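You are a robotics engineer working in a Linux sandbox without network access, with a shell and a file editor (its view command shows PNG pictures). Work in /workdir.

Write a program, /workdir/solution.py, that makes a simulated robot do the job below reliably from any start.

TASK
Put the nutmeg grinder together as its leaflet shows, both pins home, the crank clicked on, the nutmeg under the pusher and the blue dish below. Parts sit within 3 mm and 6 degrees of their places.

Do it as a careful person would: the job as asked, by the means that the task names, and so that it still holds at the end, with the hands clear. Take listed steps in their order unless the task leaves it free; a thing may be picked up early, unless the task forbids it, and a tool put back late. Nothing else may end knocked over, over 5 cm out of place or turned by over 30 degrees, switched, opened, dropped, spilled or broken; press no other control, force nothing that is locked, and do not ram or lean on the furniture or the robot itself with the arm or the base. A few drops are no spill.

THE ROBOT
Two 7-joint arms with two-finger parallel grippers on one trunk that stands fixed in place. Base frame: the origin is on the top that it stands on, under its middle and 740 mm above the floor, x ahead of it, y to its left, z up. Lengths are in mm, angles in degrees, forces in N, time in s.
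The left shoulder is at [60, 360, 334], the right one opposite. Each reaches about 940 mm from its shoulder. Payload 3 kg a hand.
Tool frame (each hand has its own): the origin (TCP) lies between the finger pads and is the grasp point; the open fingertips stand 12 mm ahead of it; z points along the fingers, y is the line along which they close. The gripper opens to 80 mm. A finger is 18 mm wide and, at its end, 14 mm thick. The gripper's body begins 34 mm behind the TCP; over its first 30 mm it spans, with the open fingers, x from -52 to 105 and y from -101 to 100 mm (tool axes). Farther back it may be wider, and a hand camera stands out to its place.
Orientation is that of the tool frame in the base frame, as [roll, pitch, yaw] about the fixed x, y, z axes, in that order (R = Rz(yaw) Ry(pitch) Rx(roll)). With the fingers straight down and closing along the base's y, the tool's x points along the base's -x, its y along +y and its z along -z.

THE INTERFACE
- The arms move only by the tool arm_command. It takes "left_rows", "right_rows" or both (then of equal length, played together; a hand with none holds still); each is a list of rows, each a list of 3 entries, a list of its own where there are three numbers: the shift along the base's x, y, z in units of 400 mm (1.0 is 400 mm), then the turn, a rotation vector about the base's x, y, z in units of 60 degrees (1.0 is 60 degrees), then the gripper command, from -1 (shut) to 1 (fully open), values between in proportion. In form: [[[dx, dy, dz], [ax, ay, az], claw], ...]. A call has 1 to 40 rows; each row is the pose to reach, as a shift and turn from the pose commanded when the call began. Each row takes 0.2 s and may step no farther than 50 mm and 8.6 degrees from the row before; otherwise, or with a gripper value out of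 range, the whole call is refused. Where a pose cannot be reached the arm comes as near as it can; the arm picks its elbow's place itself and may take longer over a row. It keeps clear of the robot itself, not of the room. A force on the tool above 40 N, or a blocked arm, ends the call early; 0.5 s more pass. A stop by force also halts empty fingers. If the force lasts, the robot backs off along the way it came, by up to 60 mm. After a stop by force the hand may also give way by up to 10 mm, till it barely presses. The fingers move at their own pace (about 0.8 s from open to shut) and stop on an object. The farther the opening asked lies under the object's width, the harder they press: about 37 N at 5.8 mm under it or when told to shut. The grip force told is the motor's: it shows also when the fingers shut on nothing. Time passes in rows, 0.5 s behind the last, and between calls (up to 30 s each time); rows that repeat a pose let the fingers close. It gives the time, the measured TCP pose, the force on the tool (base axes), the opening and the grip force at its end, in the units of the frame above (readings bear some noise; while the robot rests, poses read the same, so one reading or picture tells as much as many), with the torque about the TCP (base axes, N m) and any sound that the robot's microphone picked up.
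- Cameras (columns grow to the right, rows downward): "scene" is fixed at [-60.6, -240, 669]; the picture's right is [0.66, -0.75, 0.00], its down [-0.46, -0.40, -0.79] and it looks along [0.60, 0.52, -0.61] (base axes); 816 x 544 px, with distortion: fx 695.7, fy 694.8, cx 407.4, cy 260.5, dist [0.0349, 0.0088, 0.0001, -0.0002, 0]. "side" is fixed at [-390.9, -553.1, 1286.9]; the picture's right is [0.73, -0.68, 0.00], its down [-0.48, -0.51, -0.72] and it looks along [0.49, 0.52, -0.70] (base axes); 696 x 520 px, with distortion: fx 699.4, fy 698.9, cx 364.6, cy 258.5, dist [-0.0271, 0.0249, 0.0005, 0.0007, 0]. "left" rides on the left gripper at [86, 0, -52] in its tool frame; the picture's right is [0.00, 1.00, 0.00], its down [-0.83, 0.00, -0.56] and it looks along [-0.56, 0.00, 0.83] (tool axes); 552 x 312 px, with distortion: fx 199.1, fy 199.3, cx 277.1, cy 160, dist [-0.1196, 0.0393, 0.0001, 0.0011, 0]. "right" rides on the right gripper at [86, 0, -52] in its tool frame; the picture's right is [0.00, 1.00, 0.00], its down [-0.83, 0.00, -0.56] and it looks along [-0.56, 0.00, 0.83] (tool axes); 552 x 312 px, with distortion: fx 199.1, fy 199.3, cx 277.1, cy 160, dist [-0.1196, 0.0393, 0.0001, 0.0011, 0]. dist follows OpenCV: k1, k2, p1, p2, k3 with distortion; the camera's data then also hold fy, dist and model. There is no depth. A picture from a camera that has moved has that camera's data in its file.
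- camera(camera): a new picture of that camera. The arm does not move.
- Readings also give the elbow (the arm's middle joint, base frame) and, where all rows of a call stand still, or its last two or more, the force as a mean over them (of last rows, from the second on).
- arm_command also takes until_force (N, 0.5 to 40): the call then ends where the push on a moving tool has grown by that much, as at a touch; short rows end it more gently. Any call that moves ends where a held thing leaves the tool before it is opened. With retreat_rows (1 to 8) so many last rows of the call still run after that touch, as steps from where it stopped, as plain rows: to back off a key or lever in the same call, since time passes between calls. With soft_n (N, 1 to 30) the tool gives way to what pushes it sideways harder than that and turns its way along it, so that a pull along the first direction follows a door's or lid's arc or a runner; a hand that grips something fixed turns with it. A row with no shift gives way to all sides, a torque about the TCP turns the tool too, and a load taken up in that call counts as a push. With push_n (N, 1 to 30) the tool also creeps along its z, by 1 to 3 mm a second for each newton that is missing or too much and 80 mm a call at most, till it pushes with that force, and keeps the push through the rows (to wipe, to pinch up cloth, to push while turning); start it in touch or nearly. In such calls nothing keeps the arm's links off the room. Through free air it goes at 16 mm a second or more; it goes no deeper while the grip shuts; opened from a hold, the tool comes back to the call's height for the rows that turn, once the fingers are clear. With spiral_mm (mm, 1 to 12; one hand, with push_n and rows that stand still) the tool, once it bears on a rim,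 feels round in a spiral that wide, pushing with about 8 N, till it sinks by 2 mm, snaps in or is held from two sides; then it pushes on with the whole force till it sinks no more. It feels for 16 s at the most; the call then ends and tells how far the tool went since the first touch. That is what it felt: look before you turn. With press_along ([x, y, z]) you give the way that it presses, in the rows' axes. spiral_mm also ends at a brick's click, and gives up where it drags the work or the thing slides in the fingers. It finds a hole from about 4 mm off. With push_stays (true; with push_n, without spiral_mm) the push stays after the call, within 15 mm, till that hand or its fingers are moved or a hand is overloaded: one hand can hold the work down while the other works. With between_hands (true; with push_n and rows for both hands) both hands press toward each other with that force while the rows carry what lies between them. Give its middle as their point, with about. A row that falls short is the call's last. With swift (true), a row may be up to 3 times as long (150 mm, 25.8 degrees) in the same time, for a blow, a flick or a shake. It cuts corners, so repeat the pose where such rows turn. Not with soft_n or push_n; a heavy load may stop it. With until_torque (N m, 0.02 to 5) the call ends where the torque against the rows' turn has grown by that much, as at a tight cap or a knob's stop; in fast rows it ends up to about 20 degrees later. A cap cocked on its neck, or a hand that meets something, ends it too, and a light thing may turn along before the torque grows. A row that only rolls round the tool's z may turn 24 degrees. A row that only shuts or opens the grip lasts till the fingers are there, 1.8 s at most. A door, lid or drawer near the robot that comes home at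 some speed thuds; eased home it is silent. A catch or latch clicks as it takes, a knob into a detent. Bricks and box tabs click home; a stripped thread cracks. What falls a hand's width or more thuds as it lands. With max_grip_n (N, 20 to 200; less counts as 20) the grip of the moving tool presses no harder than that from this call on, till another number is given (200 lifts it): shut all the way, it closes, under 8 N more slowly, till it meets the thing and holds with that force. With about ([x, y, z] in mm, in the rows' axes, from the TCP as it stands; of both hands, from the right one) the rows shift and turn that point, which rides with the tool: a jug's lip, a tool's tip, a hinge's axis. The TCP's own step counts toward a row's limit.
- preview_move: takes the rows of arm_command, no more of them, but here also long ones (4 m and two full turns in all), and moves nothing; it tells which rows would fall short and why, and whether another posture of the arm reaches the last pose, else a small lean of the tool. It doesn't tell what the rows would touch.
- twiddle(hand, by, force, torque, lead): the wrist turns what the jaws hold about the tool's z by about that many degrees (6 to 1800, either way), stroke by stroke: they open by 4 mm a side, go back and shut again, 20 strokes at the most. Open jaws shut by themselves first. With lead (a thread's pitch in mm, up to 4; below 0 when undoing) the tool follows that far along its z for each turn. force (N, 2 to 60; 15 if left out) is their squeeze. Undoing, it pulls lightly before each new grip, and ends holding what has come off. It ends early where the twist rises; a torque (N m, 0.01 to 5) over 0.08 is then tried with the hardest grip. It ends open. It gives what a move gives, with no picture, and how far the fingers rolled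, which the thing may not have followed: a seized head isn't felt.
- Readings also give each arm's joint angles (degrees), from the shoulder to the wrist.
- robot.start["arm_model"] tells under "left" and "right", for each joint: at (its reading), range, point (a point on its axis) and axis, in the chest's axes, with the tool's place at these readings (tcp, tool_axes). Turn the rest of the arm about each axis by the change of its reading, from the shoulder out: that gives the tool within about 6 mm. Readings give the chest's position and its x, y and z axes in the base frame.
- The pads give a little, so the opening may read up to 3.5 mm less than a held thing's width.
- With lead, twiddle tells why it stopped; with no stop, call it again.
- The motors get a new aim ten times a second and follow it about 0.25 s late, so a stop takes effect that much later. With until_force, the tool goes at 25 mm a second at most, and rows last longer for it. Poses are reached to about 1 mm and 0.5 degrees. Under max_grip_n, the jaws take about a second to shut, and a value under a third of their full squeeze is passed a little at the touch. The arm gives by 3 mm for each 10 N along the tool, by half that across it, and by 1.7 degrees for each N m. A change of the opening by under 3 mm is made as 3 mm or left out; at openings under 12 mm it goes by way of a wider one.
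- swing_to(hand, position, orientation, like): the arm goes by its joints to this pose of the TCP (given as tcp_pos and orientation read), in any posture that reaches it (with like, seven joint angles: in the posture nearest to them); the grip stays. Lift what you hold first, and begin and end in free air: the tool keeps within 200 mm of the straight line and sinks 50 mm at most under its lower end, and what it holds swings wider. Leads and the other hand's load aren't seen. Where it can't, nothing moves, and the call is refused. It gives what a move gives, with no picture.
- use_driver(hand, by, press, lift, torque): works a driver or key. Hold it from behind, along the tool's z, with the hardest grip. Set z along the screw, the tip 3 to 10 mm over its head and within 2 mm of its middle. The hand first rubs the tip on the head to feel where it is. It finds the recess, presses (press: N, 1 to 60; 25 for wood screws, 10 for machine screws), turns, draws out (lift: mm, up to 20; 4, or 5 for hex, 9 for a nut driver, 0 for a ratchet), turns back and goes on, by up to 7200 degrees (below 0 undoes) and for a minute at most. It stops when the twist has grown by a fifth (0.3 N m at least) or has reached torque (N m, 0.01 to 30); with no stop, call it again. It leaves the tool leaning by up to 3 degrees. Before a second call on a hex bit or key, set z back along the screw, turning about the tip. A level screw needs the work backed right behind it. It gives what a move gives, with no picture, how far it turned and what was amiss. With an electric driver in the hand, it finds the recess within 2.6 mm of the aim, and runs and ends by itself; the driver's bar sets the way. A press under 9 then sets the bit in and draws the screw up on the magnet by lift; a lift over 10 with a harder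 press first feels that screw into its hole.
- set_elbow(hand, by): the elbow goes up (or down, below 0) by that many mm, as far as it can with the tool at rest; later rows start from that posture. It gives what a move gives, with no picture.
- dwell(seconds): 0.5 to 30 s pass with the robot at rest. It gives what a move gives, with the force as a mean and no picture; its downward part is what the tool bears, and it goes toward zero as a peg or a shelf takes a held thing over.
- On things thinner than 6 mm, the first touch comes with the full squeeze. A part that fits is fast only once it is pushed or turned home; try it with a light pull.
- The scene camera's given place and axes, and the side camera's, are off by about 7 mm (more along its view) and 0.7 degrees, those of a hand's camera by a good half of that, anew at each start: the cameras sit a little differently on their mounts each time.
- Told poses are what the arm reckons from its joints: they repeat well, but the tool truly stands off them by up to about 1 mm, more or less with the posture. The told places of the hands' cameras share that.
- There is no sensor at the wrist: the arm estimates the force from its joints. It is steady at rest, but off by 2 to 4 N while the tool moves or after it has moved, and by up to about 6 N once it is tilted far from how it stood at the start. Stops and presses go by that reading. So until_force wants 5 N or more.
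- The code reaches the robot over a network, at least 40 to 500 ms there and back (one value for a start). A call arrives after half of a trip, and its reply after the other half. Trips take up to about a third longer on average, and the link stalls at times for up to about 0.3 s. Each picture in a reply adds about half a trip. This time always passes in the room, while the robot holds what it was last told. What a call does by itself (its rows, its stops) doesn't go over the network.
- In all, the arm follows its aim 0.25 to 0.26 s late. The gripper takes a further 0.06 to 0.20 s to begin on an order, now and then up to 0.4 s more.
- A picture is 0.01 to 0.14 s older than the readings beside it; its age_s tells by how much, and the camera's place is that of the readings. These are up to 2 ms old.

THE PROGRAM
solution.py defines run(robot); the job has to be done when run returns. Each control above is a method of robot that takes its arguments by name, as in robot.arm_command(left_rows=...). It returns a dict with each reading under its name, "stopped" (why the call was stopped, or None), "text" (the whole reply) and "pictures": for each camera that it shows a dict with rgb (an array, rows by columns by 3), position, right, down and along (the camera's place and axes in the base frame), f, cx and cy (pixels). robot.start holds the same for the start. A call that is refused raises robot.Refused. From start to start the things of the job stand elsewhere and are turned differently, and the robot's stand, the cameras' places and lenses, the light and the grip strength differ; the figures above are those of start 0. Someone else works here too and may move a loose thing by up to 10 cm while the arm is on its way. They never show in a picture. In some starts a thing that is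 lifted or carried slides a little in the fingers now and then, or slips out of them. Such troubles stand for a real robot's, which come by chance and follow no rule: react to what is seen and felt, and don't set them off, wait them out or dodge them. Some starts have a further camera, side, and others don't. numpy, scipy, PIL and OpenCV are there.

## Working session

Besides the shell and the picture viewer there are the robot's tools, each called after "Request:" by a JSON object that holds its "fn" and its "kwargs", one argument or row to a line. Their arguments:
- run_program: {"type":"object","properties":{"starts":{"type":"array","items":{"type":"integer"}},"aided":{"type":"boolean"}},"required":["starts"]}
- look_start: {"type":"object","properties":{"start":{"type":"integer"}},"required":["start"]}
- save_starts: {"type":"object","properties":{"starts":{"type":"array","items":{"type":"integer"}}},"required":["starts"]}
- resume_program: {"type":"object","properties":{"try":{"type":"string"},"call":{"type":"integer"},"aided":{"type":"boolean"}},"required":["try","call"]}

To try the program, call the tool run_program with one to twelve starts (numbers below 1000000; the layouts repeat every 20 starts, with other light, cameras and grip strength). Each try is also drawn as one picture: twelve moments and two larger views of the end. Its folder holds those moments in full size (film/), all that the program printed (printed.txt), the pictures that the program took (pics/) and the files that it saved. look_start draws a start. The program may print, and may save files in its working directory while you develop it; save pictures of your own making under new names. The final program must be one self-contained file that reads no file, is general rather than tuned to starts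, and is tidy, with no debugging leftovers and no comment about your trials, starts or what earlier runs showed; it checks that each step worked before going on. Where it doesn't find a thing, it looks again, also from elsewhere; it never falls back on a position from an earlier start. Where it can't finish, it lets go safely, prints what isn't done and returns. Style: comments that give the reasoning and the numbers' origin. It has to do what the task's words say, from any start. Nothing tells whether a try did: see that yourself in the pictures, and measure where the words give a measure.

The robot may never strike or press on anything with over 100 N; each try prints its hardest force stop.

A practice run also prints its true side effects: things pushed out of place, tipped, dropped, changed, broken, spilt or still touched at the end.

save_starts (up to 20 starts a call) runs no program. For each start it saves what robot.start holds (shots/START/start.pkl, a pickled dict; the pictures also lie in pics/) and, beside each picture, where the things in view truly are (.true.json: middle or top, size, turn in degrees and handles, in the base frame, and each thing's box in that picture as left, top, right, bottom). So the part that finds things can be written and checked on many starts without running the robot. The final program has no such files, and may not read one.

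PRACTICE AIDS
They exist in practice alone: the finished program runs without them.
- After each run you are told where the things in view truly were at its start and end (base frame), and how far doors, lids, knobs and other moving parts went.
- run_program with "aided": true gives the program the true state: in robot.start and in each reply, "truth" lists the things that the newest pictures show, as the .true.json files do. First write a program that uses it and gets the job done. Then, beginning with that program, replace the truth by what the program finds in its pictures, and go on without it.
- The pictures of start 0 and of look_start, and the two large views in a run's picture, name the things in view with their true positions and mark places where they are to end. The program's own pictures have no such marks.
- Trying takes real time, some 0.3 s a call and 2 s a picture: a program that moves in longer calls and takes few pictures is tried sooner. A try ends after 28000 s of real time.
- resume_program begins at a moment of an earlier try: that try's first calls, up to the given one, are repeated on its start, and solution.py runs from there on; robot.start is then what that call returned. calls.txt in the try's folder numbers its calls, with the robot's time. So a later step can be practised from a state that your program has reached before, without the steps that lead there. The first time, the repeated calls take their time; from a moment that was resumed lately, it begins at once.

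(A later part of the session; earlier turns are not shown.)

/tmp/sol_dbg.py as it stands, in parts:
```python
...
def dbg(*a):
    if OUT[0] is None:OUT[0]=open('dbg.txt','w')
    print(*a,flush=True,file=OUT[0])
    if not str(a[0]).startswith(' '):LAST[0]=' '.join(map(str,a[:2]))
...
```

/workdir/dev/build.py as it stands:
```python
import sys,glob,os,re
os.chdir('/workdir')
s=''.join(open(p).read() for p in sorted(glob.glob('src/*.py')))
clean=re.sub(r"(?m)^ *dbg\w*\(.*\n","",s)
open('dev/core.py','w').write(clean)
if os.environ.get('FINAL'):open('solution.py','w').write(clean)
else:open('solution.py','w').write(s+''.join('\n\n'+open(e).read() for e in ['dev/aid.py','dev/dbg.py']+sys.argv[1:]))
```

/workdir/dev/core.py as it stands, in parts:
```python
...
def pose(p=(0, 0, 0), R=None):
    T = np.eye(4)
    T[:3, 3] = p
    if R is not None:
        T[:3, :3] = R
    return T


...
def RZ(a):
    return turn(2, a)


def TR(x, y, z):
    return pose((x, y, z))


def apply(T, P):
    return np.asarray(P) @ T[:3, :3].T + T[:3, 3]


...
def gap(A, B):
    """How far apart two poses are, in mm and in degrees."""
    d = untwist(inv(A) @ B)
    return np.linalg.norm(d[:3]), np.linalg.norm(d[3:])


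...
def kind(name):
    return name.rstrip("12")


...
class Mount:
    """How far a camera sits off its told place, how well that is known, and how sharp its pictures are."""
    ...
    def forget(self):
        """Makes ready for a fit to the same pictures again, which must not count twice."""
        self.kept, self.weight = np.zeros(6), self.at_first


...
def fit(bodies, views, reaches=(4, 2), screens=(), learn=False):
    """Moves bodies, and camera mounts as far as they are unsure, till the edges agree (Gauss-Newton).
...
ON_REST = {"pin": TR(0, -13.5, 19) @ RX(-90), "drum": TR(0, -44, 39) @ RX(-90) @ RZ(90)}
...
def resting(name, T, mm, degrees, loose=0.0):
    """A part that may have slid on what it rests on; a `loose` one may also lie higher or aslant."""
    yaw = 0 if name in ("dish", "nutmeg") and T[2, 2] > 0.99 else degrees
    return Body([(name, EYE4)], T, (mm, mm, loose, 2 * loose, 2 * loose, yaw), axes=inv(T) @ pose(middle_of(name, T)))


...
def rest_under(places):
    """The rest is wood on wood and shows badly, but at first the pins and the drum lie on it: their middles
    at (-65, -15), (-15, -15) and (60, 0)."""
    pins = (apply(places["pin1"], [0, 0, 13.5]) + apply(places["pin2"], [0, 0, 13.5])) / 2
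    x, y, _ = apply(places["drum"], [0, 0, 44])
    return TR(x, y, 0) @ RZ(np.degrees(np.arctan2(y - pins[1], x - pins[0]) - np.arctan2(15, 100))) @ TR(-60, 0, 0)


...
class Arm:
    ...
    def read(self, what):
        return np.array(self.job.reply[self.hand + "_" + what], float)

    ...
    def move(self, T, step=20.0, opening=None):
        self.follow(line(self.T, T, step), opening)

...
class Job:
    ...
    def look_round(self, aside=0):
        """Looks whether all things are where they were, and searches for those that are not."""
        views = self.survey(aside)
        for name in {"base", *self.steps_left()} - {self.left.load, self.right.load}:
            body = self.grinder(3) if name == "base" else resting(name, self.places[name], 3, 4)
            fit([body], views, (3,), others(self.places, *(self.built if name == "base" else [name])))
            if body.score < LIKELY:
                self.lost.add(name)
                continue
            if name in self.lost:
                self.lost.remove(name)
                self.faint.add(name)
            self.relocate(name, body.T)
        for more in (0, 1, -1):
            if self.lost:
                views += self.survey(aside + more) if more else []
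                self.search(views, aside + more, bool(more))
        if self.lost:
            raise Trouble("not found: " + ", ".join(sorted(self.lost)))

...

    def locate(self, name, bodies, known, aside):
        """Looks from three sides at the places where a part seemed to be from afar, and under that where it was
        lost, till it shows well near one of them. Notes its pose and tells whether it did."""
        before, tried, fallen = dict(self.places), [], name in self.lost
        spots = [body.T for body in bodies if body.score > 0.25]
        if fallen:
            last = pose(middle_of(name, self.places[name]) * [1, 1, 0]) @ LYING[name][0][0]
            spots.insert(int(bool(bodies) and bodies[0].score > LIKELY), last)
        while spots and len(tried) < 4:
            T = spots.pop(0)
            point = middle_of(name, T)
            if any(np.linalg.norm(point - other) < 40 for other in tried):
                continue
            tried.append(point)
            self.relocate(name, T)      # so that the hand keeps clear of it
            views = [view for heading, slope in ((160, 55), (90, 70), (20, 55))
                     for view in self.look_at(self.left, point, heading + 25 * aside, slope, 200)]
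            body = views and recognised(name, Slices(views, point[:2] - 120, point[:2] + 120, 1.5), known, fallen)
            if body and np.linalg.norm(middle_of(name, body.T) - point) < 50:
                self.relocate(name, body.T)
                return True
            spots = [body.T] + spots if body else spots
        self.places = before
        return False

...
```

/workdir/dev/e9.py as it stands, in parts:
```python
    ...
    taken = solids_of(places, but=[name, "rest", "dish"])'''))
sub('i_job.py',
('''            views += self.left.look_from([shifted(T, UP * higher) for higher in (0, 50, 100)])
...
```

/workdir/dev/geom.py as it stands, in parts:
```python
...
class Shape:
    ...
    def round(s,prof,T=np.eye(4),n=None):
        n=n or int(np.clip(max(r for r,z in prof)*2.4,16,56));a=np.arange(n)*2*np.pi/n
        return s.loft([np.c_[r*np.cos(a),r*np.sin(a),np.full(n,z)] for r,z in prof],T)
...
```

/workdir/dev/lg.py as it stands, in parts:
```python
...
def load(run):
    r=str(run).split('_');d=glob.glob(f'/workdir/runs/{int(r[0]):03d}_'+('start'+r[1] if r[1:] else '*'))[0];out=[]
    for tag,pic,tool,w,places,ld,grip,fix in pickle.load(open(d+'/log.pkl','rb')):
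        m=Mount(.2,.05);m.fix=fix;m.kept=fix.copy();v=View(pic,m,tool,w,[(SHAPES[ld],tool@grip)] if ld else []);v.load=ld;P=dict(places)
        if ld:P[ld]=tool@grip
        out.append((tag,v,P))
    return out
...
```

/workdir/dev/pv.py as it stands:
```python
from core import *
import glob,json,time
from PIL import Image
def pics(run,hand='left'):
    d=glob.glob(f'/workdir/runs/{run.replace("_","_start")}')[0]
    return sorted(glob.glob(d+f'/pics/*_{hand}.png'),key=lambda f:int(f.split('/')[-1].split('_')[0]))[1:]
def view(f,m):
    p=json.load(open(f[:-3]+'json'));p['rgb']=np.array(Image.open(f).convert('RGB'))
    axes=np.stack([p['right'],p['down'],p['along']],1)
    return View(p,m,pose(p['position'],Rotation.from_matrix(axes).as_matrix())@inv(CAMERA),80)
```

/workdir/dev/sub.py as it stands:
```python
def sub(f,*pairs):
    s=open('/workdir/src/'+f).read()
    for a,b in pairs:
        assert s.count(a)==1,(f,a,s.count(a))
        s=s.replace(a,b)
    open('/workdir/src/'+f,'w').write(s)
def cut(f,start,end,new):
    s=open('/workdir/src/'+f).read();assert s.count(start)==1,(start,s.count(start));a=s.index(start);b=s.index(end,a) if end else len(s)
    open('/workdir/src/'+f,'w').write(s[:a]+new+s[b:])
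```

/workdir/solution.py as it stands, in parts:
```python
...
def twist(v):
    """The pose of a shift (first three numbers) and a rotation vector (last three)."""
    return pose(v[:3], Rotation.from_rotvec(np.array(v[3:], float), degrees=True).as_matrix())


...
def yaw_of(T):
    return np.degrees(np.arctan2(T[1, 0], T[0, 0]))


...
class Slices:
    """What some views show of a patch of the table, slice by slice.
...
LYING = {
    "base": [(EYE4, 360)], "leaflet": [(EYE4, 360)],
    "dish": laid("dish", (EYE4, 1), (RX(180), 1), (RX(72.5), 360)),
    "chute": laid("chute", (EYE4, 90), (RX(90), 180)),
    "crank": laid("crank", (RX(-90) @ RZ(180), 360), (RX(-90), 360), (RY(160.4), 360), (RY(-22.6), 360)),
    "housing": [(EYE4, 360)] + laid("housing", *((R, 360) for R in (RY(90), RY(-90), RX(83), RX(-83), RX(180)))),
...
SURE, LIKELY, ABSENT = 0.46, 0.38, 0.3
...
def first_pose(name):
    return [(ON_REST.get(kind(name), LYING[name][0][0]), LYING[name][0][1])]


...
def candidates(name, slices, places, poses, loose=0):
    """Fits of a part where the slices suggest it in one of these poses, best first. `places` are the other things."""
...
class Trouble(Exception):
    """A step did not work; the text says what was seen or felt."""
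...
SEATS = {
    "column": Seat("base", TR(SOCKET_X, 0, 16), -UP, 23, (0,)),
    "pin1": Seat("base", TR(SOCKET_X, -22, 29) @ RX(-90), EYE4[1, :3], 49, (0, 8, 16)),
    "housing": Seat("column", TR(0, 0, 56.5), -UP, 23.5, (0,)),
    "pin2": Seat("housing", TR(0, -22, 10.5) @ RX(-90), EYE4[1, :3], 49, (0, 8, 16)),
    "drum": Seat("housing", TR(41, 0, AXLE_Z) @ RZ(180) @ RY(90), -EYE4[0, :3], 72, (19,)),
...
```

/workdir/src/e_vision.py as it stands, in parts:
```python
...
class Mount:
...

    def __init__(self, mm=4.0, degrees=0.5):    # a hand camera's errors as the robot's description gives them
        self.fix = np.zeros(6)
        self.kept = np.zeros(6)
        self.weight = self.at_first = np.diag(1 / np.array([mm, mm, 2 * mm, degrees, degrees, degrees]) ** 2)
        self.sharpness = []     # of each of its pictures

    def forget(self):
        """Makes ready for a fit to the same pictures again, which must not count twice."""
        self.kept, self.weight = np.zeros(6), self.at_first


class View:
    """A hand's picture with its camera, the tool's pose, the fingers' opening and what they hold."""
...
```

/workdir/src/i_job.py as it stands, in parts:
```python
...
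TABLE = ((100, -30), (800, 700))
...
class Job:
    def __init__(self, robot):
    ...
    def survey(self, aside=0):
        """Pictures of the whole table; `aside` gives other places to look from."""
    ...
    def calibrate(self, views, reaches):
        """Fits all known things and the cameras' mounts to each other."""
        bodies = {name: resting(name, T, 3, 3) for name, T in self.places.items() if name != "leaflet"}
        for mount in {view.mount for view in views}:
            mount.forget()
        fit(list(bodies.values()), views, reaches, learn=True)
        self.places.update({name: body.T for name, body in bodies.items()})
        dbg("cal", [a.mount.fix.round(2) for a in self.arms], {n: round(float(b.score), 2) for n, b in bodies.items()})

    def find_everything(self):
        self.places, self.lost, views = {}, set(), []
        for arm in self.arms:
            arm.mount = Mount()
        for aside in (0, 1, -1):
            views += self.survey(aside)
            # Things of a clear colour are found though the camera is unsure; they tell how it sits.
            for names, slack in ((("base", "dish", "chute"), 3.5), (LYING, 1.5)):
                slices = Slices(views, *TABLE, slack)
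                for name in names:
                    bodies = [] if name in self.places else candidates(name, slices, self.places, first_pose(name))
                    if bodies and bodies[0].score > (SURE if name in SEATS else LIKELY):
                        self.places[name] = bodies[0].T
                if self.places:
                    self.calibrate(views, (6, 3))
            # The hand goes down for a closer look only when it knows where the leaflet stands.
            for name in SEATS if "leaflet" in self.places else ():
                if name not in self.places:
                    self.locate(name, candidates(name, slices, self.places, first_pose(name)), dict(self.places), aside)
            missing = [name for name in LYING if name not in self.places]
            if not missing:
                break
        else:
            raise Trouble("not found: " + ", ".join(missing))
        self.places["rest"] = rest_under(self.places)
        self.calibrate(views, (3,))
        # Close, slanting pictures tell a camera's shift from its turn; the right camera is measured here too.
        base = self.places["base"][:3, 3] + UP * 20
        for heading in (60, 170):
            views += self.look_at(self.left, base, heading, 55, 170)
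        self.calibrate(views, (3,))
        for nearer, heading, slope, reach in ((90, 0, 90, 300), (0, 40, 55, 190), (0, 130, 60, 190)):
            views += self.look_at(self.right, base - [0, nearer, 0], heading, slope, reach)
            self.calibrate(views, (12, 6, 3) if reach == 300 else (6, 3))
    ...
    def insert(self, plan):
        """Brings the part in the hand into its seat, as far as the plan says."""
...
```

```bash
cd /workdir/dev; export OMP_NUM_THREADS=1 OPENBLAS_NUM_THREADS=1; cat > t92.py <<'E'
from pv import *
m=Mount();views=[view(f,m) for f in pics('079_102')[:6]]
P={'base':TR(365,346,0)@RZ(139),'dish':TR(618,364,0),'chute':TR(638,117,0)@RZ(1)}
for names in (P,['chute'],['base'],['dish'],['base','chute']):
  for reaches in ((6,3),(6,6,3,3),(10,6,3),(10,10,6,6,3)):
    m.fix[:]=0
    bodies={n:resting(n,P[n],3,3) for n in names}
    m.forget();fit(list(bodies.values()),views,reaches,learn=True)
    print(list(names),reaches,'cal',m.fix.round(2),{n:(round(float(b.score),2),b.move.round(1)[:2].tolist()) for n,b in bodies.items()})
E
python3 t92.py
```

```text
['base', 'dish', 'chute'] (6, 3) cal [  7.09  -4.19 -14.82  -0.65  -0.4   -0.02] {'base': (0.5, [0.1, -1.1]), 'dish': (0.38, [2.0, 1.2]), 'chute': (0.41, [2.3, -0.7])}
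['base', 'dish', 'chute'] (6, 6, 3, 3) cal [ 2.970e+00  2.200e-01 -1.622e+01 -1.000e-02  3.900e-01  1.900e-01] {'base': (0.64, [0.7, -0.8]), 'dish': (0.49, [1.8, -0.5]), 'chute': (0.58, [1.0, -1.6])}
['base', 'dish', 'chute'] (10, 6, 3) cal [  2.75   0.99 -16.32   0.09   0.45   0.22] {'base': (0.65, [0.9, -0.8]), 'dish': (0.52, [1.8, -0.9]), 'chute': (0.65, [0.6, -1.8])}
['base', 'dish', 'chute'] (10, 10, 6, 6, 3) cal [  2.76   0.97 -16.32   0.09   0.45   0.22] {'base': (0.65, [0.9, -0.8]), 'dish': (0.53, [1.8, -0.9]), 'chute': (0.65, [0.6, -1.8])}
['chute'] (6, 3) cal [-2.02 -9.18 -6.25 -0.2   0.2   0.11] {'chute': (0.33, [8.4, 7.2])}
['chute'] (6, 6, 3, 3) cal [ -4.6  -11.03 -13.48  -0.5    0.4    0.09] {'chute': (0.37, [8.8, 7.6])}
['chute'] (10, 6, 3) cal [  2.49   1.01 -14.83   0.06   0.57   0.26] {'chute': (0.65, [0.3, -1.9])}
['chute'] (10, 10, 6, 6, 3) cal [  2.5    1.   -14.84   0.06   0.57   0.26] {'chute': (0.65, [0.3, -1.9])}
['base'] (6, 3) cal [  2.36   0.64 -16.36   0.05   0.52   0.22] {'base': (0.65, [0.9, -0.8])}
['base'] (6, 6, 3, 3) cal [  2.38   0.62 -16.37   0.04   0.51   0.22] {'base': (0.65, [0.9, -0.8])}
['base'] (10, 6, 3) cal [  2.38   0.62 -16.37   0.04   0.51   0.22] {'base': (0.65, [0.9, -0.8])}
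['base'] (10, 10, 6, 6, 3) cal [  2.38   0.62 -16.37   0.04   0.51   0.22] {'base': (0.65, [0.9, -0.8])}
['dish'] (6, 3) cal [  4.61  -6.16 -14.12  -1.17  -0.37  -0.71] {'dish': (0.41, [-1.4, 2.6])}
['dish'] (6, 6, 3, 3) cal [  4.5   -6.25 -14.08  -1.17  -0.35  -0.7 ] {'dish': (0.41, [-1.3, 2.6])}
['dish'] (10, 6, 3) cal [  3.78   1.41 -15.95   0.18   0.33   0.23] {'dish': (0.52, [2.0, -1.1])}
['dish'] (10, 10, 6, 6, 3) cal [  3.84   1.38 -15.89   0.18   0.33   0.24] {'dish': (0.52, [2.0, -1.1])}
['base', 'chute'] (6, 3) cal [  4.93  -0.29 -15.55  -0.08   0.05   0.1 ] {'base': (0.59, [0.5, -0.9]), 'chute': (0.43, [1.6, -1.8])}
['base', 'chute'] (6, 6, 3, 3) cal [  2.7    1.03 -16.32   0.1    0.47   0.23] {'base': (0.65, [0.9, -0.8]), 'chute': (0.65, [0.6, -1.9])}
['base', 'chute'] (10, 6, 3) cal [  2.7    1.03 -16.32   0.1    0.47   0.23] {'base': (0.65, [0.9, -0.8]), 'chute': (0.65, [0.6, -1.9])}
['base', 'chute'] (10, 10, 6, 6, 3) cal [  2.7    1.03 -16.31   0.1    0.47   0.23] {'base': (0.65, [0.9, -0.8]), 'chute': (0.65, [0.6, -1.9])}
```

```bash
cd /workdir; python3 - <<'E'
import sys; sys.path.insert(0,'/workdir/dev')
from sub import *
sub('e_vision.py',
('''    def __init__(self, mm=4.0, degrees=0.5):    # a hand camera's errors as the robot's description gives them
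        self.fix = np.zeros(6)
        self.kept = np.zeros(6)
        self.weight = self.at_first = np.diag(1 / np.array([mm, mm, 2 * mm, degrees, degrees, degrees]) ** 2)
        self.sharpness = []     # of each of its pictures

    def forget(self):
''','''    def __init__(self, mm=4.0, degrees=0.5):    # a hand camera's errors as the robot's description gives them
        self.at_first = np.diag(1 / np.array([mm, mm, 2 * mm, degrees, degrees, degrees]) ** 2)
        self.sharpness = []     # of each of its pictures
        self.suppose(0.0)

    def suppose(self, along):
        """Starts anew from the guess that it sits so far ahead of its told place."""
        self.fix, self.weight = along * np.eye(6)[2], self.at_first
        self.kept = self.fix.copy()

    def forget(self):
'''))
sub('i_job.py',
('''        dbg("cal", [a.mount.fix.round(2) for a in self.arms], {n: round(float(b.score), 2) for n, b in bodies.items()})

    def find_everything(self):
        self.places, self.lost, views = {}, set(), []
        for arm in self.arms:
            arm.mount = Mount()
        for aside in (0, 1, -1):
            views += self.survey(aside)
            # Things of a clear colour are found though the camera is unsure; they tell how it sits.
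            for names, slack in ((("base", "dish", "chute"), 3.5), (LYING, 1.5)):
                slices = Slices(views, *TABLE, slack)
                for name in names:
                    bodies = [] if name in self.places else candidates(name, slices, self.places, first_pose(name))
                    if bodies and bodies[0].score > (SURE if name in SEATS else LIKELY):
                        self.places[name] = bodies[0].T
                if self.places:
                    self.calibrate(views, (6, 3))
''','''        dbg("cal", [a.mount.fix.round(2) for a in self.arms], {n: round(float(b.score), 2) for n, b in bodies.items()})
        return {name: body.score for name, body in bodies.items()}

    def find_laid_out(self, names, slices, least):
        """Notes those of the things that show as they were laid out. Base and leaflet are too big to be mistaken."""
        for name in names:
            bodies = [] if name in self.places else candidates(name, slices, self.places, first_pose(name))
            if bodies and bodies[0].score > (least if name in SEATS else min(least, LIKELY)):
                self.places[name] = bodies[0].T

    def find_mount(self, views):
        """Things of a clear colour are found though the camera is unsure, and tell how it sits; two of them have to
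        agree on that. It is least sure along its view, so there it is also tried 1.5 times its usual error off."""
        for along in (0.0, -12.0, 12.0):
            self.left.mount.suppose(along)
            self.places = {}
            self.find_laid_out(("base", "dish", "chute"), Slices(views, *TABLE, 3.5), ABSENT)
            scores = self.calibrate(views, (10, 6, 3))
            self.places = {name: T for name, T in self.places.items() if scores[name] > SURE}
            if len(self.places) > 1:
                return
        raise Trouble("the parts do not show clearly")

    def find_everything(self):
        self.places, self.lost, views = {}, set(), []
        for arm in self.arms:
            arm.mount = Mount()
        for aside in (0, 1, -1):
            views += self.survey(aside)
            if not self.places:
                self.find_mount(views)
            slices = Slices(views, *TABLE, 1.5)
            self.find_laid_out(LYING, slices, SURE)
            self.calibrate(views, (6, 3))
'''))
E
export OMP_NUM_THREADS=1 OPENBLAS_NUM_THREADS=1; python3 dev/build.py; cp bak/final_079.py solution.py; cd dev; cat > t93.py <<'E'
from pv import *
import sys,types
rng=np.random.default_rng(int(sys.argv[1]))
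def job():
    j=Job.__new__(Job);j.left=types.SimpleNamespace(mount=Mount());j.arms=[j.left];j.places={};return j
def old(j,views):
    sl=Slices(views,*TABLE,3.5);j.find_laid_out(("base","dish","chute"),sl,SURE)
    if j.places:j.calibrate(views,(6,3))
def new(j,views):
    try:j.find_mount(views)
    except Trouble:j.places={}
for run in sys.argv[2:]:
    fs=pics(run)[:6]
    j=job();views=[view(f,j.left.mount) for f in fs];t=time.time();new(j,views)
    ref=j.left.mount.fix.copy();P=dict(j.places);print(run,ref.round(1),list(P),round(time.time()-t,1),flush=True)
    for k in range(3):
        want=rng.normal(size=6)*[5,5,1,.6,.6,.6];want[2]=(-20,20,rng.normal()*10)[k]
        o=[]
        for fn in (old,new):
            j=job();views=[view(f,j.left.mount) for f in fs]
            for v in views:v.told=v.told@twist(ref)@inv(twist(want))
            t=time.time();fn(j,views)
            err=max([np.linalg.norm((j.places[n]-P[n])[:3,3]) for n in j.places if n in P]+[0])
            o.append(f"{fn.__name__} {len(j.places)} {np.abs(j.left.mount.fix-want)[:3].max():.1f} {err:.1f} {time.time()-t:.0f}s")
        print('   ',want.round(1),o,flush=True)
E
(timeout 560 python3 t93.py 1 079_102 079_101 079_103 079_104 079_105 079_106 079_107 079_108 > o1.txt 2>&1 &) ; timeout 560 python3 t93.py 2 079_109 079_110 079_111 079_136 076_132 076_133 076_134 076_135 > o2.txt 2>&1; sleep 5; cat o1.txt o2.txt
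```

```text
079_102 [  2.7   1.  -16.3   0.1   0.5   0.2] ['base', 'dish', 'chute'] 2.7
    [  1.7   4.1 -20.   -0.8   0.5   0.3] ['old 0 20.0 0.0 2s', 'new 0 20.0 0.0 7s']
    [ 2.9  1.8 20.   0.   0.3 -0.4] ['old 2 2.9 1.1 3s', 'new 3 0.2 0.2 3s']
    [-2.4  3.   0.1 -0.2 -0.5 -0.2] ['old 3 0.1 0.3 2s', 'new 3 0.1 0.3 2s']
079_101 [ 2.1  2.6  2.2 -0.   0.3 -0. ] ['base', 'dish', 'chute'] 2.0
    [ -1.4   6.5 -20.   -1.6  -1.1  -0.1] ['old 0 20.0 0.0 3s', 'new 0 20.0 0.0 8s']
    [ 1.1  1.1 20.  -0.7 -0.2  1.2] ['old 1 5.5 0.2 3s', 'new 3 0.4 0.7 3s']
    [ 3.3 -2.6 -6.8  0.1  0.1 -0.7] ['old 3 0.1 0.2 2s', 'new 3 0.1 0.2 2s']
079_103 [ 3.5 -2.7  5.4  0.1  0.4 -0.1] ['base', 'dish', 'chute'] 2.0
    [ -0.4  -4.7 -20.    0.1   0.   -0.3] ['old 1 6.7 0.9 2s', 'new 3 0.3 0.4 2s']
    [ 4.5  1.6 20.   0.4 -0.3  0.5] ['old 1 2.9 1.4 3s', 'new 2 0.4 0.4 3s']
    [ 4.6 -0.1 -9.8 -0.2  0.   0.2] ['old 3 0.1 0.1 2s', 'new 3 0.1 0.1 2s']
079_104 [ 1.5 -0.6 -4.7 -0.2 -0.1  0.1] ['base', 'dish', 'chute'] 1.9
    [ -5.5   1.  -20.    0.1   0.5  -1. ] ['old 2 2.2 0.9 2s', 'new 3 0.6 0.4 3s']
    [ 6.1 -1.5 20.   0.5  0.2  0.5] ['old 2 1.9 2.5 3s', 'new 3 0.7 0.6 3s']
    [ -7.4  -0.6 -12.    0.5   0.1  -1. ] ['old 2 0.5 0.3 2s', 'new 3 0.6 0.3 2s']
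079_105 [-1.1  2.4  0.9 -0.2  0.  -0. ] ['base', 'dish', 'chute'] 2.1
    [  4.4   3.4 -20.   -0.    0.3   0.3] ['old 0 20.0 0.0 3s', 'new 2 1.3 0.2 3s']
    [ 1.3 -0.5 20.   0.6 -1.4 -0.1] ['old 0 20.0 0.0 2s', 'new 2 1.6 0.2 3s']
    [-7.1  1.7 12.2  0.5 -0.1  0.4] ['old 2 0.1 0.2 2s', 'new 3 0.2 0.1 3s']
079_106 [ 2.6  0.5 -5.6 -0.  -0.   0. ] ['base', 'dish', 'chute'] 1.9
    [  1.9  -4.4 -20.    1.1  -0.1  -0.4] ['old 0 20.0 0.0 3s', 'new 3 0.2 0.3 3s']
    [-1.   4.3 20.   0.  -0.4  0.3] ['old 1 0.4 0.0 3s', 'new 2 0.2 0.1 3s']
    [  3.3   7.6 -10.   -1.5   0.4   1.5] ['old 0 10.0 0.0 3s', 'new 0 10.0 0.0 8s']
079_107 [-2.9  3.6 -2.1 -0.3 -0.  -0.2] ['base', 'dish', 'chute'] 2.0
    [ -6.3   2.9 -20.   -0.3  -0.2   0.3] ['old 0 20.0 0.0 3s', 'new 3 2.2 3.9 5s']
    [ 1.4 -0.9 20.  -0.2 -0.6  0. ] ['old 2 6.5 1.0 2s', 'new 3 0.3 0.2 2s']
    [-5.5  7.3 -2.3 -0.   0.3 -0.3] ['old 2 0.3 0.1 2s', 'new 3 0.2 0.1 2s']
079_108 [ 1.5 -0.9  1.  -0.1  0.1  0.2] ['base', 'dish', 'chute'] 2.1
    [  2.1   1.4 -20.    0.5  -0.4  -0.6] ['old 2 5.0 1.0 3s', 'new 2 0.7 0.7 2s']
079_109 [ 3.3  2.  -3.5  0.1 -0.1 -0.3] ['base', 'dish', 'chute'] 2.0
    [  0.9  -2.6 -20.   -1.5   1.1   0.7] ['old 0 20.0 0.0 2s', 'new 3 0.8 0.4 5s']
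    [ 3.9  1.4 20.   0.6 -0.2 -0.2] ['old 2 0.2 0.1 2s', 'new 3 0.2 0.1 2s']
    [ 2.3 -0.5  8.4 -0.4  0.1 -0.5] ['old 3 0.2 0.1 2s', 'new 3 0.2 0.1 2s']
079_110 [ 2.1  1.2  5.4  0.2 -0.1 -0.4] ['base', 'dish', 'chute'] 1.9
    [  0.9   1.7 -20.   -0.6   0.5   1.2] ['old 0 20.0 0.0 2s', 'new 3 0.1 0.6 5s']
    [-8.6 -7.5 20.   0.1  0.6  0.4] ['old 0 20.0 0.0 3s', 'new 3 0.3 0.2 8s']
    [ 1.4 -0.8 18.  -0.7 -0.3  0.1] ['old 3 3.7 5.7 2s', 'new 3 0.2 0.2 2s']
079_111 [ 3.2 -0.7 -3.7  0.   0.2  0.2] ['base', 'dish', 'chute'] 2.1
    [ -3.8  -5.4 -20.    0.6  -0.1   0.8] ['old 2 10.3 1.7 2s', 'new 3 0.2 0.1 2s']
    [ 5.6  5.2 20.   0.1  0.7  0.1] ['old 2 12.0 2.0 2s', 'new 3 0.2 0.1 2s']
    [11.9  1.4 -1.8 -0.5  0.4 -0.1] ['old 0 11.9 0.0 3s', 'new 3 0.4 0.5 3s']
079_136 [-2.2 -1.8 -0.9 -0.  -0.2 -0.1] ['base', 'dish', 'chute'] 2.2
    [ -0.5   3.2 -20.   -0.9  -1.5   0.7] ['old 0 20.0 0.0 2s', 'new 3 0.3 0.4 5s']
    [ 7.6 -0.  20.   0.3 -0.  -0.8] ['old 1 4.6 1.7 3s', 'new 3 0.4 0.2 3s']
    [ 8.8  1.8 -1.  -0.2 -0.4  0.5] ['old 3 0.5 0.2 2s', 'new 3 0.5 0.2 2s']
076_132 [ 4.2  2.2 -8.2  0.1  0.1  0.6] ['base', 'dish', 'chute'] 2.1
    [ -3.8  -0.7 -20.    0.1   0.7  -0.5] ['old 1 2.9 0.2 2s', 'new 3 0.4 0.4 2s']
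    [-3.3  0.8 20.  -0.1  0.  -0.3] ['old 2 5.7 1.2 2s', 'new 3 0.3 0.3 2s']
    [-3.4 -4.1  6.5 -0.2  0.2  0.5] ['old 3 0.3 0.1 2s', 'new 3 0.3 0.1 2s']
076_133 [ 5.5 -3.7 -1.  -0.2  0.2  0. ] ['base', 'dish', 'chute'] 1.8
    [ 12.3   1.6 -20.    1.1  -0.6   0.6] ['old 0 20.0 0.0 2s', 'new 3 0.4 0.4 3s']
    [ 1.8 -9.8 20.  -0.1 -0.6  1. ] ['old 0 20.0 0.0 2s', 'new 2 0.4 0.3 3s']
    [ 0.2 -3.7 -6.7 -0.1  0.4  0.5] ['old 3 0.1 0.1 2s', 'new 3 0.2 0.1 2s']
076_134 [-1.8  1.   4.4 -0.4 -0.7 -0.2] ['base', 'dish', 'chute'] 2.0
    [ -2.7  -2.7 -20.   -0.4  -0.1   0.4] ['old 1 0.9 0.1 3s', 'new 2 0.9 0.3 3s']
    [-4.   2.8 20.   1.2 -0.   0.3] ['old 0 20.0 0.0 3s', 'new 3 0.5 0.1 7s']
    [-4.1  1.  -9.   0.2 -0.9  0.4] ['old 2 4.5 0.5 3s', 'new 3 0.1 0.1 3s']
076_135 [ 2.6 -0.9  0.7 -0.  -0.2 -0.1] ['base', 'dish', 'chute'] 2.2
    [  8.6  -1.4 -20.   -0.8   0.3  -0.5] ['old 0 20.0 0.0 3s', 'new 2 1.4 0.8 3s']
    [ 0.1 -1.6 20.   0.4  0.4 -0.1] ['old 2 1.9 3.0 2s', 'new 2 0.2 0.1 2s']
    [-4.  -1.   9.5  0.5 -0.1 -0.2] ['old 3 0.3 0.1 2s', 'new 3 0.3 0.1 2s']
```

```bash
cd /workdir; grep -n "^from\|^import" src/a_geom.py; grep -n "def is_laid_out" -A8 src/h_plan.py; grep -n "def yaw_of" -A4 src/a_geom.py;  grep -n "def gap" -A6 src/a_geom.py; grep -n "def twist" -A14 src/a_geom.py; grep -n "\.locate(\|recognised(\|rest_under" src/*.py; sed -n '/def find_mount/,/def watch/p' src/i_job.py; grep -h "^cal" runs/076_start*/dbg.txt | grep -o "'rest': [0-9.]*" | sort | uniq -c | tr '\n' ' '
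```

```text
7:from collections import namedtuple
8:from contextlib import suppress
9:from functools import lru_cache
10:from itertools import islice
12:import cv2
13:import numpy as np
14:from numpy.linalg import inv
15:from scipy.spatial.transform import Rotation
170:def is_laid_out(name, T):
171-    """Whether a part lies so, flat on the table or as it did on the rest."""
172-    levels = np.array([lying[2] for lying, _ in laid_out(name) + first_pose(name)])
173-    return (np.abs(alike_poses(name, T)[:, None, 2] - levels) < [0.06, 0.06, 0.06, 1]).all(2).any()
174-
175-
176-def aslant(T):
177-    """What grasps cost: a part is best taken with the fingers closing level, and not far from upright."""
178-    return 10 * np.abs(T[..., 2, 1]) + (1 + T[..., 2, 2])
78:def yaw_of(T):
79-    return np.degrees(np.arctan2(T[1, 0], T[0, 0]))
80-
81-
82-def angle_about(axis, u, v):
91:def gap(A, B):
92-    """How far apart two poses are, in mm and in degrees."""
93-    d = untwist(inv(A) @ B)
94-    return np.linalg.norm(d[:3]), np.linalg.norm(d[3:])
95-
96-
97-def line(A, B, step=20.0, angle=5.0):
35:def twist(v):
36-    """The pose of a shift (first three numbers) and a rotation vector (last three)."""
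37-    return pose(v[:3], Rotation.from_rotvec(np.array(v[3:], float), degrees=True).as_matrix())
38-
39-
40-def untwist(T):
41-    return np.r_[T[:3, 3], Rotation.from_matrix(T[:3, :3]).as_rotvec(degrees=True)]
42-
43-
44-def turn(axis, angle):
45-    """Turns about the x, y or z axis (0, 1, 2); an array of angles gives a stack of poses."""
46-    a = np.radians(angle)
47-    T = np.zeros(np.shape(a) + (4, 4)) + np.eye(4)
48-    i, j = (axis + 1) % 3, (axis + 2) % 3
49-    T[..., i, i] = T[..., j, j] = np.cos(a)
src/f_find.py:261:def recognised(name, slices, places, fallen):
src/f_find.py:279:def rest_under(places):
src/i_job.py:106:                    self.locate(name, candidates(name, slices, self.places, first_pose(name)), dict(self.places), aside)
src/i_job.py:112:        self.places["rest"] = rest_under(self.places)
src/i_job.py:165:            if self.locate(name, sorted(bodies, key=lambda body: -body.score), known, aside):
src/i_job.py:194:            body = views and recognised(name, Slices(views, point[:2] - 120, point[:2] + 120, 1.5), known, fallen)
    def find_mount(self, views):
        """Things of a clear colour are found though the camera is unsure, and tell how it sits; two of them have to
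        agree on that. It is least sure along its view, so there it is also tried 1.5 times its usual error off."""
        for along in (0.0, -12.0, 12.0):
            self.left.mount.suppose(along)
            self.places = {}
            self.find_laid_out(("base", "dish", "chute"), Slices(views, *TABLE, 3.5), ABSENT)
            scores = self.calibrate(views, (10, 6, 3))
            self.places = {name: T for name, T in self.places.items() if scores[name] > SURE}
            if len(self.places) > 1:
                return
        raise Trouble("the parts do not show clearly")

    def find_everything(self):
        self.places, self.lost, views = {}, set(), []
        for arm in self.arms:
            arm.mount = Mount()
        for aside in (0, 1, -1):
            views += self.survey(aside)
            if not self.places:
                self.find_mount(views)
            slices = Slices(views, *TABLE, 1.5)
            self.find_laid_out(LYING, slices, SURE)
            self.calibrate(views, (6, 3))
            # The hand goes down for a closer look only when it knows where the leaflet stands.
            for name in SEATS if "leaflet" in self.places else ():
                if name not in self.places:
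                    self.locate(name, candidates(name, slices, self.places, first_pose(name)), dict(self.places), aside)
            missing = [name for name in LYING if name not in self.places]
            if not missing:
                break
        else:
            raise Trouble("not found: " + ", ".join(missing))
        self.places["rest"] = rest_under(self.places)
        self.calibrate(views, (3,))
        # Close, slanting pictures tell a camera's shift from its turn; the right camera is measured here too.
        base = self.places["base"][:3, 3] + UP * 20
        for heading in (60, 170):
            views += self.look_at(self.left, base, heading, 55, 170)
        self.calibrate(views, (3,))
        for nearer, heading, slope, reach in ((90, 0, 90, 300), (0, 40, 55, 190), (0, 130, 60, 190)):
            views += self.look_at(self.right, base - [0, nearer, 0], heading, slope, reach)
            self.calibrate(views, (12, 6, 3) if reach == 300 else (6, 3))
        # Pictures from before and after a thing was moved don't belong in one fit.
        for view in views:
            self.watch(view)
        if "base" in self.lost:
            raise Trouble("the base has moved between the pictures")

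    def watch(self, view):
      1 'rest': 0.44       1 'rest': 0.46       2 'rest': 0.47       4 'rest': 0.48       6 'rest': 0.49       3 'rest': 0.5       5 'rest': 0.51      14 'rest': 0.52      10 'rest': 0.53      14 'rest': 0.54       4 'rest': 0.57       1 'rest': 0.58 
```

```bash
cd /workdir; python3 - <<'E'
import sys; sys.path.insert(0,'/workdir/dev')
from sub import *
sub('a_geom.py',('from itertools import islice','from itertools import islice, product'))
sub('e_vision.py',
('''        self.suppose(0.0)

    def suppose(self, along):
        """Starts anew from the guess that it sits so far ahead of its told place."""
        self.fix, self.weight = along * np.eye(6)[2], self.at_first
''','''        self.suppose(np.zeros(3))

    def suppose(self, shift):
        """Starts anew from the guess that it sits so far off its told place."""
        self.fix, self.weight = np.r_[shift, np.zeros(3)], self.at_first
'''))
s=open('src/i_job.py').read()
a=s.index('    def find_mount(self, views):');b=s.index('            missing = [name for name in LYING')
s=s[:a]+'''    def find_mount(self, views):
        """Things of a clear colour are found though the camera is unsure, and tell how it sits. One that sits far off
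        leads a fit to wrong edges, so it is also tried up to twice its usual errors away, till two things fit well or
        one very well. Tells whether they did."""
        for shift in sorted(product((0, -8, 8), (0, -8, 8), (0, -12, 12)), key=lambda shift: np.hypot(*shift[:2])):
            self.left.mount.suppose(shift)
            self.find_laid_out(("base", "dish", "chute"), Slices(views, *TABLE, 3.5), ABSENT)
            scores = {name: score for name, score in self.calibrate(views, (10, 6, 3)).items() if score > SURE}
            self.places = {name: self.places[name] for name in scores if sum(scores.values()) > SURE + 0.1}
            if self.places:
                return True
        return False

    def find_others(self, views, aside):
        slices = Slices(views, *TABLE, 1.5)
        self.find_laid_out(LYING, slices, SURE)
        self.calibrate(views, (6, 3))
        # The hand goes down for a closer look only when it knows where the leaflet stands. What the first round has
        # missed may have been moved, and lie any way.
        for fallen, name in product((False, True)[:1 + bool(aside)], SEATS if "leaflet" in self.places else ()):
            if name not in self.places:
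                bodies = candidates(name, slices, self.places, (flat_poses if fallen else first_pose)(name))
                self.locate(name, bodies, dict(self.places), aside, fallen)

    def find_everything(self):
        self.places, self.lost, views = {}, set(), []
        for arm in self.arms:
            arm.mount = Mount()
        for aside in (0, 1, -1):
            views += self.survey(aside)
            if self.places or self.find_mount(views):
                self.find_others(views, aside)
'''+s[b:]
open('src/i_job.py','w').write(s)
sub('i_job.py',
('''    def locate(self, name, bodies, known, aside):
''','''    def locate(self, name, bodies, known, aside, fallen=True):
'''),
('''        before, tried, fallen = dict(self.places), [], name in self.lost
''','''        before, tried = dict(self.places), []
'''),
('''        if fallen:
            last = pose(''','''        if name in self.lost:
            last = pose('''))
s=open('src/f_find.py').read()
a=s.index('def rest_under(places):')
s=s[:a]+'''def rest_under(places):
    """The rest is wood on wood and shows badly, but at first the pins and the drum lie on it. Each of them suggests
    a pose for it, a pin one for each fork. As one may have been moved, only those that agree count."""
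    spots = {"pin": (TR(-65, -15, 0), TR(-15, -15, 0)), "drum": (TR(60, 0, 0) @ RZ(90),)}
    guesses = [(spot, places[name] @ inv(spot @ ON_REST[kind(name)]))
               for name in ("drum", "pin1", "pin2") for spot in spots[kind(name)]]
    agreeing = max(([(spot, S) for spot, S in guesses if np.less(gap(S, T), (15, 8)).all() and abs(S[2, 3]) < 4]
                    for _, T in guesses), key=len) or guesses[:1]
    # Their places tell its turn better than their own turns do, which count as a lever of 10 mm.
    own, seen = (np.vstack([apply(frame(spot, S), [[0, -10, 0], [0, 10, 0]]) for spot, S in agreeing]) @ [1, 1j, 0]
                 for frame in (lambda spot, S: spot, lambda spot, S: S @ spot))
    angle = np.angle(np.vdot(own - own.mean(), seen - seen.mean()))
    origin = seen.mean() - own.mean() * np.exp(1j * angle)
    return TR(origin.real, origin.imag, 0) @ RZ(np.degrees(angle))
'''
open('src/f_find.py','w').write(s)
E
export OMP_NUM_THREADS=1 OPENBLAS_NUM_THREADS=1; python3 dev/build.py; python3 dev/lint.py; cp bak/final_079.py solution.py; cd dev; cat > t94.py <<'E'
from core import *
import pickle,glob,importlib.util
def old(places):
    pins = (apply(places["pin1"], [0, 0, 13.5]) + apply(places["pin2"], [0, 0, 13.5])) / 2
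    x, y, _ = apply(places["drum"], [0, 0, 44])
    return TR(x, y, 0) @ RZ(np.degrees(np.arctan2(y - pins[1], x - pins[0]) - np.arctan2(15, 100))) @ TR(-60, 0, 0)
for d in sorted(glob.glob('/workdir/runs/07[367]_start*')):
    S=pickle.load(open(d+'/states.pkl','rb'))
    k=min(k for k in S if 'rest' in S[k]['job']['places']);P=S[k]['job']['places']
    o=[np.round(gap(old(P),rest_under(P)),1).tolist()]
    for n in ('drum','pin1','pin2'):
        Q=dict(P);Q[n]=TR(30,50,-9)@Q[n]@RZ(40);o.append(np.round(gap(old(P),rest_under(Q)),1).tolist())
    print(d[-12:],o,np.round(gap(old(P),P['rest']),1))
E
python3 t94.py
```

```text
unused def run
undefined set()
2652 lines; >120: 0 >130: 0
/073_start77 [[0.2, 0.0], [0.4, 0.2], [0.1, 0.0], [0.2, 0.0]] [0.6 0.2]
/073_start78 [[0.1, 0.0], [0.1, 0.1], [0.1, 0.0], [0.0, 0.0]] [0.2 0. ]
/073_start79 [[0.2, 0.0], [0.3, 0.2], [0.1, 0.0], [0.1, 0.0]] [0.7 0.2]
/073_start80 [[0.0, 0.1], [0.2, 0.3], [0.1, 0.1], [0.1, 0.1]] [0.8 0.2]
/073_start81 [[0.1, 0.0], [0.2, 0.0], [0.0, 0.0], [0.2, 0.0]] [0.8 0.1]
/073_start82 [[0.2, 0.0], [0.3, 0.1], [0.1, 0.0], [0.1, 0.0]] [0.5 0.2]
/073_start83 [[0.2, 0.0], [0.2, 0.0], [0.2, 0.0], [0.1, 0.0]] [1.8 0.2]
/073_start84 [[0.0, 0.0], [0.1, 0.2], [0.1, 0.1], [0.0, 0.1]] [0.4 0. ]
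/073_start85 [[0.1, 0.2], [0.7, 0.9], [0.2, 0.2], [0.3, 0.2]] [0.3 0.2]
/073_start86 [[0.2, 0.0], [0.3, 0.1], [0.1, 0.0], [0.2, 0.1]] [0.4 0. ]
/073_start87 [[0.2, 0.0], [0.4, 0.2], [0.1, 0.0], [0.2, 0.1]] [0.9 0.2]
/073_start88 [[0.0, 0.1], [0.3, 0.4], [0.2, 0.2], [0.2, 0.1]] [1. 0.]
076_start124 [[0.1, 0.1], [0.3, 0.4], [0.2, 0.1], [0.1, 0.1]] [0.6 0.2]
076_start125 [[0.3, 0.0], [0.4, 0.1], [0.2, 0.1], [0.3, 0.0]] [0.3 0.2]
076_start126 [[0.1, 0.0], [0.2, 0.0], [0.1, 0.0], [0.1, 0.0]] [0.2 0.1]
076_start127 [[0.1, 0.0], [0.1, 0.0], [0.0, 0.0], [0.1, 0.0]] [0.4 0.1]
076_start128 [[0.0, 0.0], [0.2, 0.3], [0.2, 0.1], [0.2, 0.1]] [0.9 0.3]
076_start129 [[0.0, 0.0], [0.2, 0.2], [0.1, 0.0], [0.1, 0.1]] [0.6 0.2]
076_start130 [[0.0, 0.0], [0.2, 0.2], [0.1, 0.0], [0.1, 0.1]] [0.7 0. ]
076_start131 [[0.0, 0.0], [0.1, 0.1], [0.1, 0.0], [0.0, 0.0]] [1.3 0.2]
076_start132 [[0.1, 0.0], [0.2, 0.1], [0.0, 0.1], [0.2, 0.0]] [1.  0.3]
076_start133 [[0.1, 0.1], [0.2, 0.3], [0.1, 0.1], [0.2, 0.1]] [0.2 0.1]
076_start134 [[0.5, 0.1], [0.9, 0.4], [0.3, 0.0], [0.5, 0.1]] [0.5 0.3]
076_start135 [[0.2, 0.0], [0.3, 0.2], [0.1, 0.1], [0.2, 0.0]] [0.7 0.2]
077_start126 [[0.0, 0.0], [0.1, 0.1], [0.1, 0.1], [0.0, 0.0]] [0.2 0.2]
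077_start133 [[0.3, 0.1], [0.4, 0.3], [0.3, 0.1], [0.2, 0.1]] [0.3 0.1]
/077_start42 [[0.0, 0.1], [0.4, 0.6], [0.1, 0.1], [0.2, 0.2]] [0.4 0.4]
/077_start66 [[0.4, 0.0], [0.7, 0.0], [0.4, 0.0], [0.3, 0.0]] [0.6 0.1]
/077_start78 [[0.0, 0.0], [0.1, 0.2], [0.1, 0.0], [0.1, 0.1]] [0.2 0.1]
/077_start81 [[0.1, 0.0], [0.2, 0.2], [0.1, 0.0], [0.2, 0.0]] [0.8 0.1]
/077_start82 [[0.2, 0.0], [0.4, 0.1], [0.2, 0.0], [0.2, 0.1]] [0.6 0.3]
/077_start83 [[0.1, 0.1], [0.2, 0.3], [0.1, 0.1], [0.1, 0.1]] [1.6 0.1]
```

```bash
cd /workdir; python3 - <<'E'
s=open('src/f_find.py').read()
a=s.index('def rest_under(places):')
s=s[:a]+'''def rest_under(places):
    """The rest is wood on wood and shows badly, but at first the pins and the drum lie on it. Each of them suggests
    a pose for it, a pin one for each fork. As one may have been moved, only those that agree count."""
    spots = {"pin": (TR(-65, -15, 0), TR(-15, -15, 0)), "drum": (TR(60, 0, 0) @ RZ(90),)}
    guesses = [places[name] @ inv(spot @ ON_REST[kind(name)])
               for name in ("drum", "pin1", "pin2") for spot in spots[kind(name)]]
    agreeing = [[S for S in guesses if np.less(gap(S, T), (15, 8)).all()] for T in guesses]
    T = np.mean(max(agreeing, key=len), 0)
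    return TR(*T[:2, 3], 0) @ RZ(yaw_of(T))
'''
open('src/f_find.py','w').write(s)
E
export OMP_NUM_THREADS=1 OPENBLAS_NUM_THREADS=1; python3 dev/build.py; cp bak/final_079.py solution.py; cd dev; python3 t94.py | tr -d '[],' | awk '{for(i=2;i<=9;i++)if($i>m[i])m[i]=$i} END{for(i=2;i<=9;i++)printf "%s ",m[i];print ""}'
sed -i 's/    try:j.find_mount(views)/    j.find_mount(views)/; /except Trouble:j.places/d' t93.py
(timeout 500 python3 t93.py 1 079_102 079_101 079_103 079_104 079_105 079_106 > o1.txt 2>&1 &) ; timeout 500 python3 t93.py 5 079_109 079_110 079_111 079_136 076_132 076_133 076_134 > o2.txt 2>&1; sleep 20; cat o1.txt o2.txt | cut -c1-110
```

```text
1.2 1.2 1.8 1.8 1.0 0.9 1.3 1.0 
079_102 [  2.7   1.  -16.3   0.1   0.5   0.2] ['base', 'dish', 'chute'] 2.4
    [  1.7   4.1 -20.   -0.8   0.5   0.3] ['old 0 20.0 0.0 2s', 'new 3 0.2 0.2 18s']
    [ 2.9  1.8 20.   0.   0.3 -0.4] ['old 2 2.9 1.1 3s', 'new 3 0.2 0.2 3s']
    [-2.4  3.   0.1 -0.2 -0.5 -0.2] ['old 3 0.1 0.3 2s', 'new 3 0.1 0.3 2s']
079_101 [ 2.1  2.6  2.2 -0.   0.3 -0. ] ['base', 'dish', 'chute'] 1.8
    [ -1.4   6.5 -20.   -1.6  -1.1  -0.1] ['old 0 20.0 0.0 3s', 'new 0 20.0 0.0 71s']
    [ 1.1  1.1 20.  -0.7 -0.2  1.2] ['old 1 5.5 0.2 3s', 'new 3 0.4 0.7 3s']
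    [ 3.3 -2.6 -6.8  0.1  0.1 -0.7] ['old 3 0.1 0.2 2s', 'new 3 0.1 0.2 2s']
079_103 [ 3.5 -2.7  5.4  0.1  0.4 -0.1] ['base', 'dish', 'chute'] 2.1
    [ -0.4  -4.7 -20.    0.1   0.   -0.3] ['old 1 6.7 0.9 3s', 'new 3 0.3 0.4 3s']
    [ 4.5  1.6 20.   0.4 -0.3  0.5] ['old 1 2.9 1.4 3s', 'new 2 0.4 0.4 3s']
    [ 4.6 -0.1 -9.8 -0.2  0.   0.2] ['old 3 0.1 0.1 2s', 'new 3 0.1 0.1 2s']
079_104 [ 1.5 -0.6 -4.7 -0.2 -0.1  0.1] ['base', 'dish', 'chute'] 2.2
    [ -5.5   1.  -20.    0.1   0.5  -1. ] ['old 2 2.2 0.9 3s', 'new 3 0.6 0.4 3s']
    [ 6.1 -1.5 20.   0.5  0.2  0.5] ['old 2 1.9 2.5 3s', 'new 3 0.7 0.6 3s']
    [ -7.4  -0.6 -12.    0.5   0.1  -1. ] ['old 2 0.5 0.3 2s', 'new 3 0.6 0.3 2s']
079_105 [-1.1  2.4  0.9 -0.2  0.  -0. ] ['base', 'dish', 'chute'] 2.3
    [  4.4   3.4 -20.   -0.    0.3   0.3] ['old 0 20.0 0.0 3s', 'new 2 1.3 0.2 3s']
    [ 1.3 -0.5 20.   0.6 -1.4 -0.1] ['old 0 20.0 0.0 3s', 'new 2 1.6 0.2 3s']
079_109 [ 3.3  2.  -3.5  0.1 -0.1 -0.3] ['base', 'dish', 'chute'] 1.8
    [ -4.   -6.6 -20.    0.3   0.7   0.1] ['old 0 20.0 0.0 2s', 'new 3 0.8 0.4 3s']
    [-3.9  3.7 20.   0.2 -0.7 -0.6] ['old 0 20.0 0.0 2s', 'new 3 0.2 0.3 2s']
    [ 1.  -8.7 -7.1 -0.7 -0.4 -0.3] ['old 3 0.6 0.0 2s', 'new 3 0.6 0.1 2s']
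079_110 [ 2.1  1.2  5.4  0.2 -0.1 -0.4] ['base', 'dish', 'chute'] 1.7
    [  2.8  -0.3 -20.    0.2   0.5  -1. ] ['old 0 20.0 0.0 2s', 'new 3 0.1 0.2 5s']
    [-4.9 -0.9 20.   0.  -0.  -0.2] ['old 2 9.7 2.8 3s', 'new 3 0.2 0.2 3s']
    [-2.  -5.5  7.2  0.1 -0.7  0.7] ['old 2 3.1 1.0 3s', 'new 3 0.2 0.3 2s']
079_111 [ 3.2 -0.7 -3.7  0.   0.2  0.2] ['base', 'dish', 'chute'] 1.8
    [-10.    1.4 -20.    0.    0.   -1.2] ['old 2 10.5 2.5 2s', 'new 2 3.8 3.2 2s']
    [-1.3  4.8 20.   0.4 -0.7 -0.2] ['old 1 9.4 6.8 2s', 'new 3 0.2 0.4 2s']
    [ 7.2  2.8 -6.1  0.4  0.5  0.5] ['old 2 0.3 0.1 2s', 'new 3 0.3 0.4 2s']
079_136 [-2.2 -1.8 -0.9 -0.  -0.2 -0.1] ['base', 'dish', 'chute'] 1.9
    [ -0.4   6.8 -20.    0.1  -0.    0.4] ['old 0 20.0 0.0 2s', 'new 2 1.5 1.7 3s']
    [-0.8  1.2 20.  -0.5  0.5 -0.8] ['old 3 1.2 0.4 2s', 'new 3 0.2 0.2 2s']
    [ -6.4   4.8 -10.5  -0.6  -0.7   0.3] ['old 0 10.5 0.0 3s', 'new 3 6.1 5.8 3s']
076_132 [ 4.2  2.2 -8.2  0.1  0.1  0.6] ['base', 'dish', 'chute'] 2.1
    [ -6.4   3.1 -20.   -0.2  -0.   -0.3] ['old 1 1.8 1.2 3s', 'new 2 2.7 2.0 3s']
    [ 6.7 -2.6 20.  -1.1 -0.1 -0.2] ['old 3 5.1 2.2 2s', 'new 3 0.4 0.2 2s']
    [-2.3 -2.4  1.  -0.3  0.1 -0.2] ['old 3 0.3 0.2 2s', 'new 3 0.3 0.2 2s']
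076_133 [ 5.5 -3.7 -1.  -0.2  0.2  0. ] ['base', 'dish', 'chute'] 2.1
    [  9.5   2.4 -20.    1.    0.2  -0.6] ['old 0 20.0 0.0 2s', 'new 3 0.5 0.1 35s']
    [ 0.1 -3.1 20.  -0.6  0.   0.6] ['old 1 6.0 3.6 3s', 'new 3 0.1 0.1 3s']
    [  2.1   9.4 -10.3   0.2  -0.2  -0.6] ['old 2 0.6 0.2 2s', 'new 2 2.7 0.1 2s']
076_134 [-1.8  1.   4.4 -0.4 -0.7 -0.2] ['base', 'dish', 'chute'] 2.2
    [ -0.1   2.2 -20.    0.    0.4   0.2] ['old 0 20.0 0.0 3s', 'new 3 0.1 0.3 3s']
    [ 2.3  2.4 20.   0.4  0.1  0.4] ['old 3 1.6 0.4 3s', 'new 3 0.2 0.2 3s']
    [-1.7  4.  19.5  0.9  0.  -0.9] ['old 0 19.5 0.0 3s', 'new 1 5.7 1.0 3s']
```

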